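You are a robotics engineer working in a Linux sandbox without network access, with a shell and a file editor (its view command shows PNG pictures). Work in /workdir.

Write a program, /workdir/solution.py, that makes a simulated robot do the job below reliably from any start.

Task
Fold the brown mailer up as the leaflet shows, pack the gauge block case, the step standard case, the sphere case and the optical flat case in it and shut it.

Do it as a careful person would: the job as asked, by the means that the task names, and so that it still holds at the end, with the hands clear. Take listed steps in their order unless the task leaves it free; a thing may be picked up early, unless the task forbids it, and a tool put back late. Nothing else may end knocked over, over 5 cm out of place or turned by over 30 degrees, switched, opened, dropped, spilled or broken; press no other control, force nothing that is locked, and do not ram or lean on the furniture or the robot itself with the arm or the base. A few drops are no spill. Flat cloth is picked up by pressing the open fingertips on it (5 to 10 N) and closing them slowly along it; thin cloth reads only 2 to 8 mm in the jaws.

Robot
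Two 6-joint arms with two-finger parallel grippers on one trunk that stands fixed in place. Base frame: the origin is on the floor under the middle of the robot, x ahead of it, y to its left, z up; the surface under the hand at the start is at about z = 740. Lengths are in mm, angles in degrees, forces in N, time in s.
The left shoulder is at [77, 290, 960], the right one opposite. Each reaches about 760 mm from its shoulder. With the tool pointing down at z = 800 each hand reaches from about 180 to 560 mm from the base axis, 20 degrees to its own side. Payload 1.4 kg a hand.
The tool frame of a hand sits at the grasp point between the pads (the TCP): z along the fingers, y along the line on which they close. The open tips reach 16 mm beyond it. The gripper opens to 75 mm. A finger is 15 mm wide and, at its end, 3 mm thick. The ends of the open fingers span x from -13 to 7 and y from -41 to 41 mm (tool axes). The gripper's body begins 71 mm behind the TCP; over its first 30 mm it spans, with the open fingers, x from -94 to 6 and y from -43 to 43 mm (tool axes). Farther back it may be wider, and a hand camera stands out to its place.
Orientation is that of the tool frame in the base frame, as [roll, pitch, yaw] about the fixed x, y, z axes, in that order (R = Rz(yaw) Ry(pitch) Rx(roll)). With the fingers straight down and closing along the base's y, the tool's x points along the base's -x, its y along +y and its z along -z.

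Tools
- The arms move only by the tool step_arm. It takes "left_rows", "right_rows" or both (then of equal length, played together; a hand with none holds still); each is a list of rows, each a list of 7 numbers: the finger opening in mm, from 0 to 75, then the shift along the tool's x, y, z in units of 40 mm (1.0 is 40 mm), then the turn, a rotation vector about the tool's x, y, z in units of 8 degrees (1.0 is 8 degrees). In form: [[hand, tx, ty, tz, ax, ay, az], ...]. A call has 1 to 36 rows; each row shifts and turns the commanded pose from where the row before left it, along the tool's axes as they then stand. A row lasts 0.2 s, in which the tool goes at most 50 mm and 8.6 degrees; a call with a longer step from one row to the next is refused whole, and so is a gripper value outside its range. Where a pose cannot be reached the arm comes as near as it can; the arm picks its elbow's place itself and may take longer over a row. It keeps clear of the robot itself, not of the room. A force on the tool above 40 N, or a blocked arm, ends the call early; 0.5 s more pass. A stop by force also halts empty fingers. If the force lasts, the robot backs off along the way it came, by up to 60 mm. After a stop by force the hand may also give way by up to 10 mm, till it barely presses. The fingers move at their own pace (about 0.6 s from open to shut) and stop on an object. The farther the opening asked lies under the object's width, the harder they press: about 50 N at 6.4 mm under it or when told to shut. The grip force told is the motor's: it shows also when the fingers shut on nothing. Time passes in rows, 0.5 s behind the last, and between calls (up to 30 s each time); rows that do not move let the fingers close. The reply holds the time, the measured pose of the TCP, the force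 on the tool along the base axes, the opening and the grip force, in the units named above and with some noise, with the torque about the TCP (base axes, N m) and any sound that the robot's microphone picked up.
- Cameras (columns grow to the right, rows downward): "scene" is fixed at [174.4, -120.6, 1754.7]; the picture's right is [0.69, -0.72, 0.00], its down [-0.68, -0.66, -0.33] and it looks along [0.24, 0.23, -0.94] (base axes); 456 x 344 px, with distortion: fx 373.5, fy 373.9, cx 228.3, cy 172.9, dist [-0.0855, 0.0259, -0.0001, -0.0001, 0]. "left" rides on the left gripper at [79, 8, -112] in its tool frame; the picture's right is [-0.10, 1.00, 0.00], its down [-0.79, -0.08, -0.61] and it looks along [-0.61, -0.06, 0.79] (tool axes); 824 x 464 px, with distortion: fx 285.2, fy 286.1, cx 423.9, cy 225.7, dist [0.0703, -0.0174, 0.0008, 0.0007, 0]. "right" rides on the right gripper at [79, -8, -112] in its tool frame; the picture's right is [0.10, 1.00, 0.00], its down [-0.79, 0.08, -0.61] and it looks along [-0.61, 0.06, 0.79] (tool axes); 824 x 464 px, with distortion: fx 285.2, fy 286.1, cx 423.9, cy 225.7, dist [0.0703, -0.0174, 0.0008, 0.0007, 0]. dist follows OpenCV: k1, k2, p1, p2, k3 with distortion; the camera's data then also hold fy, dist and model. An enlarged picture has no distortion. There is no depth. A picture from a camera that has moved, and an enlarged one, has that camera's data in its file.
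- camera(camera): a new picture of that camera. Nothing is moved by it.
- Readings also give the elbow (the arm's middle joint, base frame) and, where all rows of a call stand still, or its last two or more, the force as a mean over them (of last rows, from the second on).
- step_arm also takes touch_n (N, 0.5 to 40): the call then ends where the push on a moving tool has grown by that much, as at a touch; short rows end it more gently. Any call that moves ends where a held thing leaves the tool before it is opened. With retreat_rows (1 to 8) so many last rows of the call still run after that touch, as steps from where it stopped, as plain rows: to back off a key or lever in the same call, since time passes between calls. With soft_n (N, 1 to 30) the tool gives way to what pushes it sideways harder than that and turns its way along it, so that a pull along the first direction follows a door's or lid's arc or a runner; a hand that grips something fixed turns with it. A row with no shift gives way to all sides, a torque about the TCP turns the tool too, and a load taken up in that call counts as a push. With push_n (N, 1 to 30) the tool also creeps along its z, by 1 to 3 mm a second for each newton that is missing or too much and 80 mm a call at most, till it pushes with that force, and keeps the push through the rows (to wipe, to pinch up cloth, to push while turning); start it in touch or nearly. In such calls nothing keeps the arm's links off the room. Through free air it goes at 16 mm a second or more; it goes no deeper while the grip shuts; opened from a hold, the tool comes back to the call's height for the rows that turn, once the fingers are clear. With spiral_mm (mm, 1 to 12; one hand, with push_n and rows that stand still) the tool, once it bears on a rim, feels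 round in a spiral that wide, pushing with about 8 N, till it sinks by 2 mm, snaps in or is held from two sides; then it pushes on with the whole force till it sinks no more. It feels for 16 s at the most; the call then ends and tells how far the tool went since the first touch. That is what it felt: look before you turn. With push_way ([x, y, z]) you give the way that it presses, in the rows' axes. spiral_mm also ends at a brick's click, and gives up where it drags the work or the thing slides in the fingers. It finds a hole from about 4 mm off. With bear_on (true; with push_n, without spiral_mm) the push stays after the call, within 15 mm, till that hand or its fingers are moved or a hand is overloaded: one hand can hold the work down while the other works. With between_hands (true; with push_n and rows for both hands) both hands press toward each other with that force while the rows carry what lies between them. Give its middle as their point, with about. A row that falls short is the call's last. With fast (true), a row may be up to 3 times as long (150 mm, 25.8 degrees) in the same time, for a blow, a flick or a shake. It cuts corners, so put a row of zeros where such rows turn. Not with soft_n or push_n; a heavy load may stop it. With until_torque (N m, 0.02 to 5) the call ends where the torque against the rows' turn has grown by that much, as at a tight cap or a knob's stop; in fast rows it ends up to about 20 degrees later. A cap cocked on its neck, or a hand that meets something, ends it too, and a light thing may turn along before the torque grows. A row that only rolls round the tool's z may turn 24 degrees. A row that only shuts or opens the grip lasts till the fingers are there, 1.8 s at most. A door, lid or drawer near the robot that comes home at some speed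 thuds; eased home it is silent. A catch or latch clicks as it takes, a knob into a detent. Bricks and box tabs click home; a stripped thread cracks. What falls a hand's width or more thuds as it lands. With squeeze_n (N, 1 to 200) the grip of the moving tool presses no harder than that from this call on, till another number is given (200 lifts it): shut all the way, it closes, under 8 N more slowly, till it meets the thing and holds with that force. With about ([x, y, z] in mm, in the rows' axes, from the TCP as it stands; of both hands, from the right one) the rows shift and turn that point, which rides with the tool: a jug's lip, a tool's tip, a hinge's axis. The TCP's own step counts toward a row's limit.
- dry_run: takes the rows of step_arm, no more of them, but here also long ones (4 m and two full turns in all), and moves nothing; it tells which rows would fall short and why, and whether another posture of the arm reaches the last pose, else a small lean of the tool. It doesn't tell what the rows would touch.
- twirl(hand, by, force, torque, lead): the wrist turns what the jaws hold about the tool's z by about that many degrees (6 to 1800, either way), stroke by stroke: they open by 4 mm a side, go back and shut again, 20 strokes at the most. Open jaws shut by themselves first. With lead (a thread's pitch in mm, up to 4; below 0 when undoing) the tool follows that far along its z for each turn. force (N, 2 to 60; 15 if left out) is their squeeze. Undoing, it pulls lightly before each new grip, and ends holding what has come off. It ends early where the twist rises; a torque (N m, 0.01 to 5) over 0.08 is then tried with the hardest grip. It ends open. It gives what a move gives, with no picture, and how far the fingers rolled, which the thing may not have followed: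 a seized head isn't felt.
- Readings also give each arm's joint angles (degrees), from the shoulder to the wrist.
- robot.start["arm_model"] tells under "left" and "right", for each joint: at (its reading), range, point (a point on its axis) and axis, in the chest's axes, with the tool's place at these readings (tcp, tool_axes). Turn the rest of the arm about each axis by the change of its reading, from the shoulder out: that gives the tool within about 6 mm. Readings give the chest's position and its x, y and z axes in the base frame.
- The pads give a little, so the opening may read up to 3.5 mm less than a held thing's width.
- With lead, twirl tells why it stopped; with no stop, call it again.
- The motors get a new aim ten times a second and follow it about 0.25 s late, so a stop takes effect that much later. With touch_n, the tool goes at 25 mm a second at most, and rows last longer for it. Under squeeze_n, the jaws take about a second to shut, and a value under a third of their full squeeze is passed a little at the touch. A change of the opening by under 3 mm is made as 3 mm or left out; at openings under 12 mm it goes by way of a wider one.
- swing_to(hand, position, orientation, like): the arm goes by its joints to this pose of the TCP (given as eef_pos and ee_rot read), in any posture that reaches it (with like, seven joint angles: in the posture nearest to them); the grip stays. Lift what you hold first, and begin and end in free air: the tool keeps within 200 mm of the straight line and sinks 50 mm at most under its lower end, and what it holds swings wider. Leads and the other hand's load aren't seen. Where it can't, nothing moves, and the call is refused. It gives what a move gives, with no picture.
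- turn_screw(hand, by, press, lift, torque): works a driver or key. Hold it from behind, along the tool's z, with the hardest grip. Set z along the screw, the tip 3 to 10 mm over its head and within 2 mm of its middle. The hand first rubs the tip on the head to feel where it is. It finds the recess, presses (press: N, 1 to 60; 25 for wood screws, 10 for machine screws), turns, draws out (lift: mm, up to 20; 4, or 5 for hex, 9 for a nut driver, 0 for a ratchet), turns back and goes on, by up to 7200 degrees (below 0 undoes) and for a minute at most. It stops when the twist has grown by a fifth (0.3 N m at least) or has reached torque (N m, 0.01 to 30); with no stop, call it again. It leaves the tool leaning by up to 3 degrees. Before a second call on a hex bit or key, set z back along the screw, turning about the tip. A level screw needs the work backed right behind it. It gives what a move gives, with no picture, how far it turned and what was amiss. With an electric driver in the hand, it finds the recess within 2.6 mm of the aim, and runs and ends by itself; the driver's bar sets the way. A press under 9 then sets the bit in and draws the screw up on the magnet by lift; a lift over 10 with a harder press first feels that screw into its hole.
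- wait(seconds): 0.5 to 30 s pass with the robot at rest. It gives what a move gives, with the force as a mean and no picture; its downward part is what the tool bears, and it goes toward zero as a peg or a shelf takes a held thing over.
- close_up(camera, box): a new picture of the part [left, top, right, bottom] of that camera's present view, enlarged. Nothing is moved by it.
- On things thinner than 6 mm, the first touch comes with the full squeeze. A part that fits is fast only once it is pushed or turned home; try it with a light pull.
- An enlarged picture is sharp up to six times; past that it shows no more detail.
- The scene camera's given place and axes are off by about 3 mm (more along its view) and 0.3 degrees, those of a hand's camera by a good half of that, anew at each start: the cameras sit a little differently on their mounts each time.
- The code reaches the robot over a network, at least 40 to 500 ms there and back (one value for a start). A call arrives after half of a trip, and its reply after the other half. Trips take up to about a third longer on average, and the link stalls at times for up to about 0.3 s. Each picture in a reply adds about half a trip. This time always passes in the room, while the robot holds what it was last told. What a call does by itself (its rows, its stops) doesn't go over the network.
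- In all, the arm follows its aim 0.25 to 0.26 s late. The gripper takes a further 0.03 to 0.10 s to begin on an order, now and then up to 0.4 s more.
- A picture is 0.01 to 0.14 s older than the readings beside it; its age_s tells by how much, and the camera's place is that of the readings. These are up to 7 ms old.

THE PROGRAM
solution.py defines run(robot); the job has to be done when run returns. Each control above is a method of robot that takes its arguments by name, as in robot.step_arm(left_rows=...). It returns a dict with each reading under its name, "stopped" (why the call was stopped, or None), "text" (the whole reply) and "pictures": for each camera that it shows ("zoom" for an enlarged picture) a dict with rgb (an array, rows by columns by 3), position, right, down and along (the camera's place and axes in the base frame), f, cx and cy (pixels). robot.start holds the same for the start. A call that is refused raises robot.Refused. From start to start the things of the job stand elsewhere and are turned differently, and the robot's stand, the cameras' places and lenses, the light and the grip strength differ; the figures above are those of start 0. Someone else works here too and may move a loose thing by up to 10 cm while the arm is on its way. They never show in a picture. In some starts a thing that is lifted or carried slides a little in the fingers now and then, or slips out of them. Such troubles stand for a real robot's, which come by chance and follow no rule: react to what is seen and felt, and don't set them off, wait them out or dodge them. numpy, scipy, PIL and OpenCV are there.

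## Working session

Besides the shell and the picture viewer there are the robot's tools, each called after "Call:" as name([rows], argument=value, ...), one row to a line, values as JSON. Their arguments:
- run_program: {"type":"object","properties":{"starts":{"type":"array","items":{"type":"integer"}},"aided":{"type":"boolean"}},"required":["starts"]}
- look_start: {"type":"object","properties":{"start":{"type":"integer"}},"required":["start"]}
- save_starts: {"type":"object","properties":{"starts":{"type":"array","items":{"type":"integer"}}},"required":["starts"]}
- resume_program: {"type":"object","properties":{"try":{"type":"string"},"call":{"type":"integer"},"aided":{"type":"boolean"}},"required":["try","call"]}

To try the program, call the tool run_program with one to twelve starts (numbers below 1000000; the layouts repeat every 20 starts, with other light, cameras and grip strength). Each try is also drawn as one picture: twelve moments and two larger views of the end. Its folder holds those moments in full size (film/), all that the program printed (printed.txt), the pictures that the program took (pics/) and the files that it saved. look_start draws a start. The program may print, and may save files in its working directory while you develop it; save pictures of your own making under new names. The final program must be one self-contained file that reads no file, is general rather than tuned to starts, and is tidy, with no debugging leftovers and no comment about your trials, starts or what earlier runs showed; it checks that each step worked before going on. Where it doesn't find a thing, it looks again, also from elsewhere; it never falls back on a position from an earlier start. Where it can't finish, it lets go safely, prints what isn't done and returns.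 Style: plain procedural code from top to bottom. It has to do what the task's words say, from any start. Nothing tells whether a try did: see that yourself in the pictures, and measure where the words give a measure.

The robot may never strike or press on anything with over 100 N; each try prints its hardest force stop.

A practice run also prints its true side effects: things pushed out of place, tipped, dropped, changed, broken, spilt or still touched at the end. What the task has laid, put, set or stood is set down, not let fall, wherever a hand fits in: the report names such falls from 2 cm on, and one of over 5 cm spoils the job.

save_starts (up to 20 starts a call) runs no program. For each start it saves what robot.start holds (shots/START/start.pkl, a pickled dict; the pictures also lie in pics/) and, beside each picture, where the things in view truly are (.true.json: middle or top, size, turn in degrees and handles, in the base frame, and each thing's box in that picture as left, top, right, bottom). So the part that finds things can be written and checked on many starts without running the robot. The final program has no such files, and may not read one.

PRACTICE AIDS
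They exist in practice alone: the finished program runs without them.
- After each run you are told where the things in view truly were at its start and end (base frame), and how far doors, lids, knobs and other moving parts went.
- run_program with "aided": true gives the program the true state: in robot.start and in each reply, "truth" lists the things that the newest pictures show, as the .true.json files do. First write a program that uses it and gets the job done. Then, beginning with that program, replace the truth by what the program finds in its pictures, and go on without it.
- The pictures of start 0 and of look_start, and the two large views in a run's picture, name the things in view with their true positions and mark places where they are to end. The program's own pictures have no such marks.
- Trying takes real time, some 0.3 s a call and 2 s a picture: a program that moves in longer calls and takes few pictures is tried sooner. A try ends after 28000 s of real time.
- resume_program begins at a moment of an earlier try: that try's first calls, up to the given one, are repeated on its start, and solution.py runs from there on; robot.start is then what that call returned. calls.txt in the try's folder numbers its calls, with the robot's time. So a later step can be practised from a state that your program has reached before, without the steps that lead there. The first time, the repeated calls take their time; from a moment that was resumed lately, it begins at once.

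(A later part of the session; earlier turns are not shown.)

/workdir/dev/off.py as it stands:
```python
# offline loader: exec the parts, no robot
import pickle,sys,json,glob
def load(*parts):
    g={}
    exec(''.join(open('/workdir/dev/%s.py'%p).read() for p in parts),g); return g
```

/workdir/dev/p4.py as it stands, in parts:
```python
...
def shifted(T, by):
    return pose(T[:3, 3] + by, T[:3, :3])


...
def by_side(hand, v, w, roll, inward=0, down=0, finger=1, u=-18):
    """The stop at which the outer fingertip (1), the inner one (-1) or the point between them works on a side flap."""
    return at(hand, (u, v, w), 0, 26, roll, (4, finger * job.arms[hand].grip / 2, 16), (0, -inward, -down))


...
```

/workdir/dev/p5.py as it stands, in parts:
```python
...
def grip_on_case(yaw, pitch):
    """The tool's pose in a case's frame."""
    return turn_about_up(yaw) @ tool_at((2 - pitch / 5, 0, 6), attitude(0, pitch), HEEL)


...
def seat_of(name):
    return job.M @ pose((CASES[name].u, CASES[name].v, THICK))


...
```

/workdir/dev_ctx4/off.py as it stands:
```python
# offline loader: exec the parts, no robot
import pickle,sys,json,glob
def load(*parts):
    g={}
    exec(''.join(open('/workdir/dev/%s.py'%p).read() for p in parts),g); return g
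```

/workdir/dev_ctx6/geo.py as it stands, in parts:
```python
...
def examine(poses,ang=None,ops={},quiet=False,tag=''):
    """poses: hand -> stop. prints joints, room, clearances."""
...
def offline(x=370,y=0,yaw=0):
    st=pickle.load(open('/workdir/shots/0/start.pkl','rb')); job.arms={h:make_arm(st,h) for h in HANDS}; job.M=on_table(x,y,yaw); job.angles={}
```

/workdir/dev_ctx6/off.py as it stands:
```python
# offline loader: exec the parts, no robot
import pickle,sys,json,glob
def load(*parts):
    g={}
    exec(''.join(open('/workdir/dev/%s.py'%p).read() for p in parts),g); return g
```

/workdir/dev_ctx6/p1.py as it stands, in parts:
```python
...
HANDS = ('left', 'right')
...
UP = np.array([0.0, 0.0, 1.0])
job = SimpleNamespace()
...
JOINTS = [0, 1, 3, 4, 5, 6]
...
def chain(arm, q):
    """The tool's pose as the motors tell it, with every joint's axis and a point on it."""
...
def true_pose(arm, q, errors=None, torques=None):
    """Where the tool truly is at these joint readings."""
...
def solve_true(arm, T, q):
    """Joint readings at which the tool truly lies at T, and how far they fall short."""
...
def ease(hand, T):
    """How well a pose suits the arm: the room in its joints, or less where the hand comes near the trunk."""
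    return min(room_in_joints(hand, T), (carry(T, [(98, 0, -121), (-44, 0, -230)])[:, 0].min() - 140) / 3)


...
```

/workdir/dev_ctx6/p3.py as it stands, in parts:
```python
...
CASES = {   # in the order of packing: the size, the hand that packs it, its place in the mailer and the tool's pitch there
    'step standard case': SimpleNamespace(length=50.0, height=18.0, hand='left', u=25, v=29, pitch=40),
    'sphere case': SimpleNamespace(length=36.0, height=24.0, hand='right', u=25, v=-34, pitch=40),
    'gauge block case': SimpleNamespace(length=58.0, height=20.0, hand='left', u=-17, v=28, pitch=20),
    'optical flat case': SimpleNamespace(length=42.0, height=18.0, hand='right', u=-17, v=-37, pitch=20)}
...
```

```bash
cd /workdir; awk '/===== 1/{f=1} f' runs/067_start3/log.txt | cut -c1-200 | head -48; echo; grep -B7 -A3 "STOPPED 122" runs/067_start7/log.txt | cut -c1-200
```

```text
===== 1 bringing the mailer into reach call 50
#51 view_table l(-179,108,229) e(-0,2,-0) F(0,-1,0) o0.0 r(-127,-369,228) e(-1,2,-1) F(-1,0,0) o0.0 
#54 view_table l(-78,229,227) e(-1,1,-3) F(0,1,1) o0.0 r(-0,-468,229) e(1,-1,-0) F(0,0,-0) o0.0 
#57 view_table l(8,76,231) e(-3,-1,1) F(-2,-0,-2) o0.0 r(53,-300,229) e(1,0,-0) F(0,-0,0) o0.0 
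STOPPED 60 stopped in row 12 (right hand): the force on the tool passed its limit at 48 N (the readings are from after the stop); the commanded pose is now the measured one
#60 pick_case r(27,-254,-2) e(0,0,0) F(-2,0,-6) o74.5 
#61 CASE sphere pick_case [563.2 -97.9 740. ] -30 tilt 0 q 0.00 ([526.0, -109.0, 752.0], -88.0, 0)
#62 pick_case r(112,-206,160) e(3,9,-17) F(2,2,1) o74.5 
STOPPED 63 stopped in row 9 (right hand): the force on the tool passed its limit at 50 N (the readings are from after the stop); the commanded pose is now the measured one
#63 view_table l(-12,79,230) e(0,0,0) F(3,-1,2) o0.0 r(45,-257,-4) e(0,0,0) F(1,1,1) o0.0 
#66 view_table l(-74,226,231) e(4,-2,1) F(-1,0,-0) o0.0 r(-2,-468,210) e(0,-0,-20) F(-0,0,1) o0.0 
#69 view_table l(12,76,232) e(1,-1,2) F(-1,1,-2) o0.0 r(51,-300,216) e(-1,1,-14) F(1,1,-0) o0.0 
#72 find_case l(-151,269,234) e(2,-0,0) F(-1,0,0) o0.0 
#74 find_case l(-173,168,230) e(1,1,1) F(2,1,0) o0.0 
#75 find_case r(-68,-522,211) e(-2,1,-23) F(-0,-1,-0) o0.0 
#77 find_case r(-109,-427,207) e(1,2,-22) F(0,1,0) o0.0 
#78 find_case l(-4,104,234) e(-0,-1,0) F(1,-0,0) o0.0 
#80 find_case l(-172,166,229) e(2,-1,0) F(-2,-0,-1) o0.0 
#81 find_case r(45,-331,220) e(1,0,-14) F(0,0,-0) o0.0 
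#83 find_case r(-110,-426,208) e(-0,3,-21) F(0,-0,1) o0.0 
#84 find_case l(-121,-7,232) e(1,-1,-3) F(0,0,1) o0.0 
#86 find_case l(-173,167,228) e(2,-1,-1) F(2,-0,0) o0.0 
#87 find_case r(-96,-245,218) e(1,3,-16) F(-1,1,0) o0.0 
#89 find_case r(-109,-427,208) e(1,2,-21) F(1,-1,0) o0.0 
#90 find_case l(-216,189,234) e(1,-1,-0) F(0,-0,1) o0.0 
#92 find_case l(-173,167,228) e(1,-1,-1) F(-0,0,0) o0.0 
#93 find_case r(-146,-458,211) e(0,2,-23) F(0,1,0) o0.0 
#95 find_case r(-108,-426,208) e(1,3,-21) F(-1,-1,0) o0.0 

#114 hold l(2,170,19) e(2,-5,3) F(-1,-0,-2) o70.3 
#116 hold l(-1,183,1) e(-1,3,-2) F(0,-0,0) o70.0 
NOTE 117 left hand out of reach, approached as far as the arm can : row 1 (row 1: the arm would meet the robot's body; short by 6.0 mm and 1.0 degrees)
#117 hold l(-1,179,3) e(0,0,0) F(0,-0,-3) o70.3 
#118 hold r(4,-174,17) e(2,0,1) F(0,-1,-1) o70.0 
#120 hold r(-0,-177,2) e(-0,1,-1) F(1,0,-4) o70.0 
#121 hold r(-0,-178,2) e(-0,0,-1) F(-0,0,-10) o70.0 
STOPPED 122 stopped in row 8 (left hand): the force on the tool passed its limit at 40 N (the readings are from after the stop); the commanded pose is now the measured one
#122 drag l(25,165,5) e(0,0,0) F(-0,0,-1) o70.0 r(-16,-191,9) e(0,0,0) F(2,1,-1) o70.0 M(315,3,2,15)
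#123 lift l(-64,206,103) e(1,1,-1) F(0,1,1) o70.3 r(17,-148,101) e(-3,-4,-7) F(0,0,1) o70.0 
#124 survey l(-21,217,204) e(2,1,-1) F(-0,1,0) o0.0 r(-36,-213,203) e(1,1,-2) F(-0,-0,-0) o0.0 
```

```bash
cd /workdir; cat dev/replay.py; sed -n 1,200p dev/geo.py | head -90; ls runs/067_start3
```

```text
# replay.py RUN first last "angles dict" : clearances of the planned poses
import sys; sys.path.insert(0,'/workdir/dev')
from off import *
import re
G=load(*['p%d'%i for i in range(1,8)],'geo'); globals().update(G)
def replay(run,first,last,ang,every=2,pic=None):
    d=sorted(glob.glob('/workdir/runs/%s*'%run))[0]
    cks=sorted(int(re.findall(r'ck_(\d+)',f)[0]) for f in glob.glob(d+'/ck_*.pkl'))
    vars(job).update(pickle.load(open(d+'/ck_%d.pkl'%max(c for c in cks if c<first),'rb'))[1])
    A=[a for a in pickle.load(open(d+'/aims.pkl','rb')) if first-1<=a[0]<last]
    ang={**job.angles,**ang}; ims=[]
    for k,(c,tag,left,T,grip) in enumerate(A[::every]):
        h='left' if left else 'right'
        r=examine({h:T},ang,{h:grip},tag='%d %s'%(c+1,carry(invert(job.M)@T,TIP).round()))
        if pic and k in pic: ims.append(draw(r,ang))
    if ims: cv2.imwrite('/workdir/pics/t.png',np.vstack(ims))
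if __name__=='__main__':
    replay(sys.argv[1],int(sys.argv[2]),int(sys.argv[3]),eval(sys.argv[4]),int(sys.argv[5]) if len(sys.argv)>5 else 2,eval(sys.argv[6]) if len(sys.argv)>6 else None)

# ================= offline geometry (dev only)
from scipy.spatial import cKDTree; import pickle
def _poly_pts(poly,h):
    poly=np.array(poly,float); pts=[np.linspace(a,b,max(1,int(np.linalg.norm(b-a)/h*1.5)),endpoint=False) for a,b in zip(poly,np.roll(poly,-1,0))]
    lo,hi=poly.min(0),poly.max(0)
    g=[(x,y) for x in np.arange(lo[0],hi[0],h) for y in np.arange(lo[1],hi[1],h) if cv2.pointPolygonTest(poly.astype(np.float32),(x,y),False)>0]
    return np.vstack(pts+([np.array(g)] if g else []))
def _box(x,y,z,h=8):
    ax=[np.linspace(a,b,max(2,int((b-a)/h)+2)) for a,b in (x,y,z)]
    G=np.stack(np.meshgrid(*ax,indexing='ij'),-1); m=np.ones(G.shape[:3],bool); m[1:-1,1:-1,1:-1]=False
    return G[m]
def _cyl(a,b,r,h=10):
    a,b=np.array(a,float),np.array(b,float); d=unit(b-a); e=unit(np.cross(d,[.3,.5,.8])); f=np.cross(d,e)
    ph=np.linspace(0,2*np.pi,int(6.3*r/h)+2,endpoint=False); ring=np.outer(np.cos(ph),e)+np.outer(np.sin(ph),f)
    return np.vstack([p+r*ring for p in np.linspace(a,b,int(np.linalg.norm(b-a)/h)+2)]+[a+r/2*ring,b+r/2*ring])
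_F=_poly_pts([(6,16),(-6,16),(-22,-8),(-52,-35),(-90,-52),(-90,-62),(6,-62)],5)
_FT=np.interp(-_F[:,1],[-16,10,35,55],[2.7,8,18,27])
_BODY=np.vstack([_box((-94,7),(-48,48),(-85,-62)),_cyl((-44,0,-85),(-44,0,-135),30),_box((-20,95),(-12,12),(-135,-118)),_box((66,98),(-22,22),(-140,-105))])
def finger_pts(op): return np.vstack([np.c_[_F[:,0],s*(op/2+t),_F[:,1]] for s in (1,-1) for t in (0*_FT,_FT)])
def hand_pts(T,op): return carry(T,np.vstack([finger_pts(op),_BODY]))
def arm_pts(hand,q):
    T,ax,pt=chain(job.arms[hand],q); z=ax[5]*np.sign(ax[5]@T[:3,2]); w=pt[5]-z*35; out=unit(pt[4]-w)
    return np.vstack([_cyl(pt[5],pt[5]-z*62,31),_cyl(w,w+out*85,31),_cyl(pt[3]-ax[3]*36,pt[3]+ax[3]*36,33),_cyl(pt[3],w+out*60,28),_cyl(pt[3],pt[2]+(pt[3]-pt[2])*.1,36,16)])
PANEL_PTS={n:_poly_pts(PANELS[n][3],5) for n in NAMES}
def card_pts(ang,M=None):
    fr=panel_frames(ang); M=job.M if M is None else M
    return {n:carry(M@fr[n],np.c_[p,np.full(len(p),1.5)]) for n,p in PANEL_PTS.items()}
def gap(A,B): return cKDTree(A).query(B,distance_upper_bound=150)[0].min()
Q0=np.array([25.0,45,80,45,90,0])
def examine(poses,ang=None,ops={},quiet=False,tag=''):
    """poses: hand -> stop. prints joints, room, clearances."""
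    res={}; clouds={}; cmd={}
    for h,stop in poses.items():
        T,F,pt=stop if isinstance(stop,tuple) else (stop,np.zeros(3),np.zeros(3))
        a=job.arms[h]; q,short=solve_true(a,T,Q0); _,ax,P=chain(a,q)
        dq=jacobian(ax,P,carry(T,pt))[:3].T@F/1000/STIFFNESS; qc=q+dq
        room=-short if short>.5 else min(min((x-a.limits[:,0]).min(),(a.limits[:,1]-x).min(),x[2]-12) for x in (q,qc))
        H=hand_pts(T,ops.get(h,0)); A=arm_pts(h,q); clouds[h]=np.vstack([H,A]); Tc=chain(a,qc)[0]
        cmd[h]=(hand_pts(Tc,ops.get(h,0)),arm_pts(h,qc))
        far=np.linalg.norm(H-carry(T,(0,0,16)),axis=1)>ops.get(h,0)/2+14
        r=dict(q=q,room=room,off=apart(Tc,T),table=clouds[h][np.r_[far,np.ones(len(A),bool)]][:,2].min()-TABLE,minx=min(clouds[h][:len(H)+400,0].min(),cmd[h][0][:,0].min()))
        if ang is not None:
            tr=cKDTree(clouds[h]); tf=cKDTree(clouds[h][np.r_[far,np.ones(len(A),bool)]])
            r['card']={n:round(tf.query(p,distance_upper_bound=60)[0].min()-1.5) for n,p in card_pts(ang).items() if tf.query(p,distance_upper_bound=14)[0].min()<14}
        res[h]=r
    if len(poses)==2:
        res['hands']=gap(clouds['left'],clouds['right']); res['cmd']=min(gap(cmd['left'][1],np.vstack(cmd['right'])),gap(cmd['right'][1],np.vstack(cmd['left'])))
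    if not quiet:
        print(tag,*['%s q%s room %.0f off %.0f/%.0f tab %.0f x %.0f %s |'%(h[0],res[h]['q'].round().astype(int).tolist(),res[h]['room'],*res[h]['off'],res[h]['table'],res[h]['minx'],res[h].get('card','')) for h in poses],*['%s %.0f'%(k,min(res[k],999)) for k in ('hands','cmd') if k in res])
    res['clouds']=clouds
    return res
def draw(res,ang,size=420,scale=0.85):
    """three views in the mailer's frame: from the front, from the left, from above"""
    Mi=invert(job.M); ims=[]
    fr=panel_frames(ang)
    for ax in (((0,-1,0),(0,0,-1),(0,0,110)),((-1,0,0),(0,0,-1),(20,0,110)),((0,-1,0),(-1,0,0),(20,0,0))):
        im=np.full((size,size,3),255,np.uint8); A=np.array(ax[:2],float); P=lambda X:((X-ax[2])@A.T*scale+size/2)
        for h,c in (('left',(230,150,150)),('right',(150,200,150))):
            if h in res['clouds']:
                for p in P(carry(Mi,res['clouds'][h])).astype(int): cv2.circle(im,tuple(p.tolist()),1,c,-1)
        for n in NAMES:
            o=np.array(PANELS[n][3],float); cv2.polylines(im,[(P(carry(fr[n],np.c_[o,np.full(len(o),1.5)]))*8).astype(np.int32)],True,(0,60,140),1,cv2.LINE_AA,shift=3)
        ims.append(im)
    return np.hstack(ims)
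def offline(x=370,y=0,yaw=0):
    st=pickle.load(open('/workdir/shots/0/start.pkl','rb')); job.arms={h:make_arm(st,h) for h in HANDS}; job.M=on_table(x,y,yaw); job.angles={}
aims.pkl
calls.txt
ck_50.pkl
film
film.png
log.txt
pics
printed.txt
raw.pkl
solution.py
views.pkl
```

```bash
cd /workdir; cat > /tmp/a.py <<'E'
import sys; sys.path.insert(0,'/workdir/dev')
from replay import *
vars(job).update(pickle.load(open('runs/067_start3/ck_50.pkl','rb'))[1])
A=[a for a in pickle.load(open('runs/067_start3/aims.pkl','rb')) if a[0]==59 and not a[2]]
RAW,CM=pickle.load(open('runs/067_start3/raw.pkl','rb'))
arm=job.arms['right']
q=np.array([r for r in RAW if r[0]==57][0][1]['right_joint angles'])[JOINTS]; print(q, arm.limits.T)
for a in A:
    T=a[3]; q,short=solve_true(arm,T,q); print(T[:3,3].round(),Rotation.from_matrix(T[:3,:3]).as_euler('xyz',degrees=True).round(),q.round(),round(short,1),true_pose(arm,q)[:3,3].round(), round(ease('right',T)))
print('start 7')
import re
vars(job).update(pickle.load(open(sorted(glob.glob('runs/067_start7/ck_*.pkl'),key=lambda f:int(re.findall(r'ck_(\d+)',f)[0]))[1],'rb'))[1])
A=[a for a in pickle.load(open('runs/067_start7/aims.pkl','rb')) if a[0] in (116,121) and a[2]]
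for a in A:
    T=a[3]; r=examine({'left':T},None,{'left':70},tag=str(T[:3,3].round())+' %.0f'%ease('left',T)); c=r['clouds']['left']; k=np.argmin(np.hypot(c[:,0],c[:,1])); print('    nearest to axis',c[k].round(), c[np.argmin(c[:,0])].round())
E
python /tmp/a.py
```

```text
[16.5 27.3 67.5 68.5 94.9 13.8] [[-148.  -88.    2.  -88.    2. -118.]
 [ 173.  118.  175.   88.  178.  118.]]
[ 492. -164.  968.] [-180.   14. -179.] [19. 36. 58. 70. 95. 15.] 0.0 [ 492. -164.  968.] 18
[ 515. -138.  950.] [-180.   13. -178.] [21. 46. 44. 75. 95. 16.] 0.0 [ 515. -138.  950.] 13
[ 537. -111.  933.] [ 180.   12. -177.] [23. 66.  9. 88. 94. 17.] 4.8 [ 542. -109.  932.] -9
[ 537. -111.  893.] [ 180.   12. -177.] [ 22. 118.   2.  88.  95.  17.] 366.0 [ 394. -170.  572.] 17
[ 537. -111.  853.] [ 180.   12. -177.] [ 22. 118.   2.  88.  95.  17.] 332.5 [ 394. -170.  572.] 27
[ 537. -111.  853.] [ 180.   12. -177.] [ 22. 118.   2.  88.  95.  17.] 332.5 [ 394. -170.  572.] 27
start 7
[245. 186. 760.] 17 l q[29, 6, 158, -2, 74, -37] room 17 off 13/3 tab 25 x 166  |
    nearest to axis [211. 104. 845.] [  81.  266. 1186.]
[245. 186. 760.] 17 l q[29, 6, 158, -2, 74, -37] room 17 off 13/3 tab 25 x 166  |
    nearest to axis [211. 104. 845.] [  81.  266. 1186.]
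[244. 188. 759.] 17 l q[29, 6, 158, -3, 74, -37] room 17 off 13/3 tab 23 x 165  |
    nearest to axis [211. 106. 843.] [  81.  266. 1186.]
[245. 187. 759.] 17 l q[29, 6, 158, -3, 74, -37] room 17 off 13/3 tab 24 x 166  |
    nearest to axis [211. 105. 844.] [  81.  266. 1186.]
[245. 186. 760.] 17 l q[29, 6, 158, -2, 74, -37] room 17 off 13/3 tab 25 x 166  |
    nearest to axis [211. 104. 845.] [  81.  266. 1186.]
[258. 183. 760.] 20 l q[28, 9, 155, -1, 73, -41] room 20 off 12/3 tab 25 x 183  |
    nearest to axis [220. 104. 845.] [  92.  262. 1184.]
[271. 181. 760.] 24 l q[27, 11, 151, 1, 72, -45] room 24 off 12/3 tab 25 x 196  |
    nearest to axis [229. 103. 845.] [ 103.  258. 1181.]
[284. 177. 760.] 27 l q[26, 14, 148, 4, 71, -49] room 27 off 12/3 tab 25 x 210  |
    nearest to axis [238. 102. 845.] [ 114.  254. 1178.]
[297. 174. 760.] 31 l q[25, 16, 144, 6, 70, -52] room 31 off 12/3 tab 25 x 224  |
    nearest to axis [ 143.  221. 1194.] [ 125.  251. 1175.]
[310. 169. 760.] 35 l q[25, 18, 140, 8, 69, -56] room 35 off 12/3 tab 25 x 238  |
    nearest to axis [ 154.  217. 1191.] [ 136.  247. 1171.]
[323. 165. 760.] 39 l q[24, 21, 136, 11, 69, -59] room 39 off 12/3 tab 25 x 252  |
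    nearest to axis [ 155.  220. 1179.] [ 148.  244. 1167.]
[337. 160. 760.] 43 l q[24, 23, 132, 14, 68, -62] room 43 off 12/3 tab 25 x 267  |
    nearest to axis [ 165.  216. 1175.] [ 159.  240. 1162.]
[350. 155. 760.] 47 l q[24, 26, 128, 17, 67, -66] room 47 off 11/3 tab 25 x 280  |
    nearest to axis [ 175.  213. 1170.] [ 170.  237. 1157.]
[350. 155. 760.] 47 l q[24, 26, 128, 17, 67, -66] room 47 off 11/3 tab 25 x 280  |
    nearest to axis [ 175.  213. 1170.] [ 170.  237. 1157.]
[350. 155. 760.] 47 l q[24, 26, 128, 17, 67, -66] room 47 off 11/3 tab 25 x 280  |
    nearest to axis [ 175.  213. 1170.] [ 170.  237. 1157.]
[350. 155. 760.] 47 l q[24, 26, 128, 17, 67, -66] room 47 off 11/3 tab 25 x 280  |
    nearest to axis [ 175.  213. 1170.] [ 170.  237. 1157.]
```

```bash
cd /workdir; cat > /tmp/a.py <<'E'
import sys; sys.path.insert(0,'/workdir/dev')
from replay import *
offline(390,0,0)
arm=job.arms['right']
print('reach by elbow',[(e,round(np.linalg.norm(chain(arm,np.array([20,50,e,0,90,0.]))[2][3]-arm.points[1]),1)) for e in (2,6,10,14,18,22,26)])
ang={'front':88,'back':88}
for h in HANDS: ang.update({h+' outer':90,h+' top':85,h+' inner':95,h+' front ear':90,h+' back ear':90})
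job.angles=ang
for n,c in CASES.items():
    T=seat_of(n)@grip_on_case(0,c.pitch)
    for op in (c.length,c.length+9): examine({c.hand:T},ang,{c.hand:op},tag=n[:6]+' %d'%op)
    examine({c.hand:shifted(T,80*UP)},ang,{c.hand:c.length},tag='  up80')
    examine({c.hand:shifted(T,130*UP)},ang,{c.hand:c.length},tag='  up130')
job.arms['right'].grip=0
a2={'front':82,'back':82,'right front ear':90,'right back ear':90,'left front ear':90,'left back ear':90,'right top':100}
for r in (18,22,26,30): examine({'right':by_side('right',145.5,4,r,0,6,0,-22)},a2,tag='roll %d'%r)
E
python /tmp/a.py; grep -n "op(" runs/067_start9/log.txt | cut -c1-220 | head -20
```

```text
reach by elbow [(2, np.float64(513.9)), (6, np.float64(515.4)), (10, np.float64(516.3)), (14, np.float64(516.6)), (18, np.float64(516.2)), (22, np.float64(515.3)), (26, np.float64(513.7))]
step s 50 l q[45, 36, 114, -1, 116, 38] room 61 off 7/1 tab 27 x 237 {'lid': 9, 'left front ear': 7, 'left outer': 6, 'left top': 1, 'left inner': 1, 'left wing': 9} |
step s 59 l q[45, 36, 114, -1, 116, 38] room 61 off 7/1 tab 27 x 237 {'lid': 9, 'left front ear': 4, 'left outer': 3, 'left top': -1, 'left inner': -1, 'left wing': 9} |
  up80 l q[45, 25, 110, 15, 116, 38] room 62 off 7/1 tab 107 x 237 {'tuck': 12} |
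  up130 l q[44, 21, 104, 25, 116, 37] room 62 off 8/1 tab 157 x 237 {} |
sphere 36 r q[44, 35, 116, -2, 116, 37] room 59 off 7/1 tab 24 x 237 {'lid': 9, 'right front ear': 9, 'right outer': 8, 'right top': 2, 'right inner': 2, 'right wing': 9} |
sphere 45 r q[44, 35, 116, -2, 116, 37] room 59 off 7/1 tab 27 x 237 {'lid': 9, 'right front ear': 6, 'right outer': 4, 'right top': 0, 'right inner': 0, 'right wing': 9} |
  up80 r q[44, 24, 111, 14, 116, 37] room 62 off 7/1 tab 104 x 237 {'tuck': 12} |
  up130 r q[44, 20, 105, 24, 116, 37] room 62 off 8/1 tab 154 x 237 {} |
gauge  58 l q[42, 39, 102, 24, 103, 41] room 64 off 7/1 tab 31 x 230 {'lid': 9, 'tuck': 9, 'left front ear': 8, 'left outer': 9, 'left top': 3, 'left inner': 3, 'left wing': 9} |
gauge  67 l q[42, 39, 102, 24, 103, 41] room 64 off 7/1 tab 31 x 230 {'lid': 9, 'tuck': 9, 'left front ear': 4, 'left outer': 5, 'left top': 0, 'left inner': 0, 'left wing': 9} |
  up80 l q[42, 30, 96, 39, 103, 41] room 49 off 7/1 tab 111 x 230 {'tuck': 12} |
  up130 l q[42, 27, 89, 49, 102, 40] room 39 off 7/1 tab 161 x 230 {} |
optica 42 r q[41, 38, 104, 23, 102, 40] room 65 off 6/1 tab 28 x 230 {'lid': 9, 'tuck': 7, 'right front ear': 7, 'right outer': 8, 'right top': 2, 'right inner': 2, 'right wing': 9} |
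optica 51 r q[41, 38, 104, 23, 102, 40] room 65 off 6/1 tab 31 x 230 {'lid': 9, 'tuck': 7, 'right front ear': 3, 'right outer': 4, 'right top': 0, 'right inner': 0, 'right wing': 9} |
  up80 r q[41, 29, 98, 38, 102, 40] room 50 off 7/1 tab 108 x 230 {'tuck': 12} |
  up130 r q[41, 26, 91, 49, 102, 39] room 39 off 7/1 tab 158 x 230 {} |
roll 18 r q[38, 33, 118, 17, 119, 30] room 56 off 12/4 tab 13 x 211 {'front': 2, 'right front ear': 0, 'right outer': 10, 'right top': 6, 'right inner': 1} |
roll 22 r q[39, 35, 115, 21, 122, 32] room 56 off 12/4 tab 12 x 212 {'front': 0, 'right front ear': 2, 'right outer': 9, 'right top': 6, 'right inner': -1} |
roll 26 r q[41, 37, 112, 25, 125, 33] room 53 off 12/4 tab 12 x 213 {'front': 0, 'right front ear': 0, 'right outer': 9, 'right top': 6, 'right inner': -1} |
roll 30 r q[42, 40, 109, 30, 128, 34] room 50 off 12/4 tab 11 x 213 {'front': 0, 'right front ear': -1, 'right back ear': 12, 'right outer': 8, 'right top': 6, 'right inner': -1} |
2:#1 find_blank l(300,301,969) e(0,1,0) F(-0,-0,1) o0.0 r(299,-301,969) e(-1,-1,0) F(-0,-0,-0) o0.0 M(457,136,1,5) ga(460,476,10,31) op(463,-247,9,-70) sp(537,-274,12,-4) st(346,323,9,-25)
103:#213 put_case r(104,-231,43) e(1,-1,-1) F(1,-0,2) o41.0 op(464,-247,44,-70)
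104:#214 put_case r(248,-214,43) e(-0,-0,-0) F(2,1,0) o41.0 op(606,-225,44,1)
107:#217 put_case r(246,-214,15) e(-3,-0,-3) F(-0,0,-0) o41.0 op(603,-225,16,1 t1)
108:#220 put_case r(249,-214,8) e(0,-1,1) F(-0,-1,-3) o41.0 op(606,-226,9,1)
```

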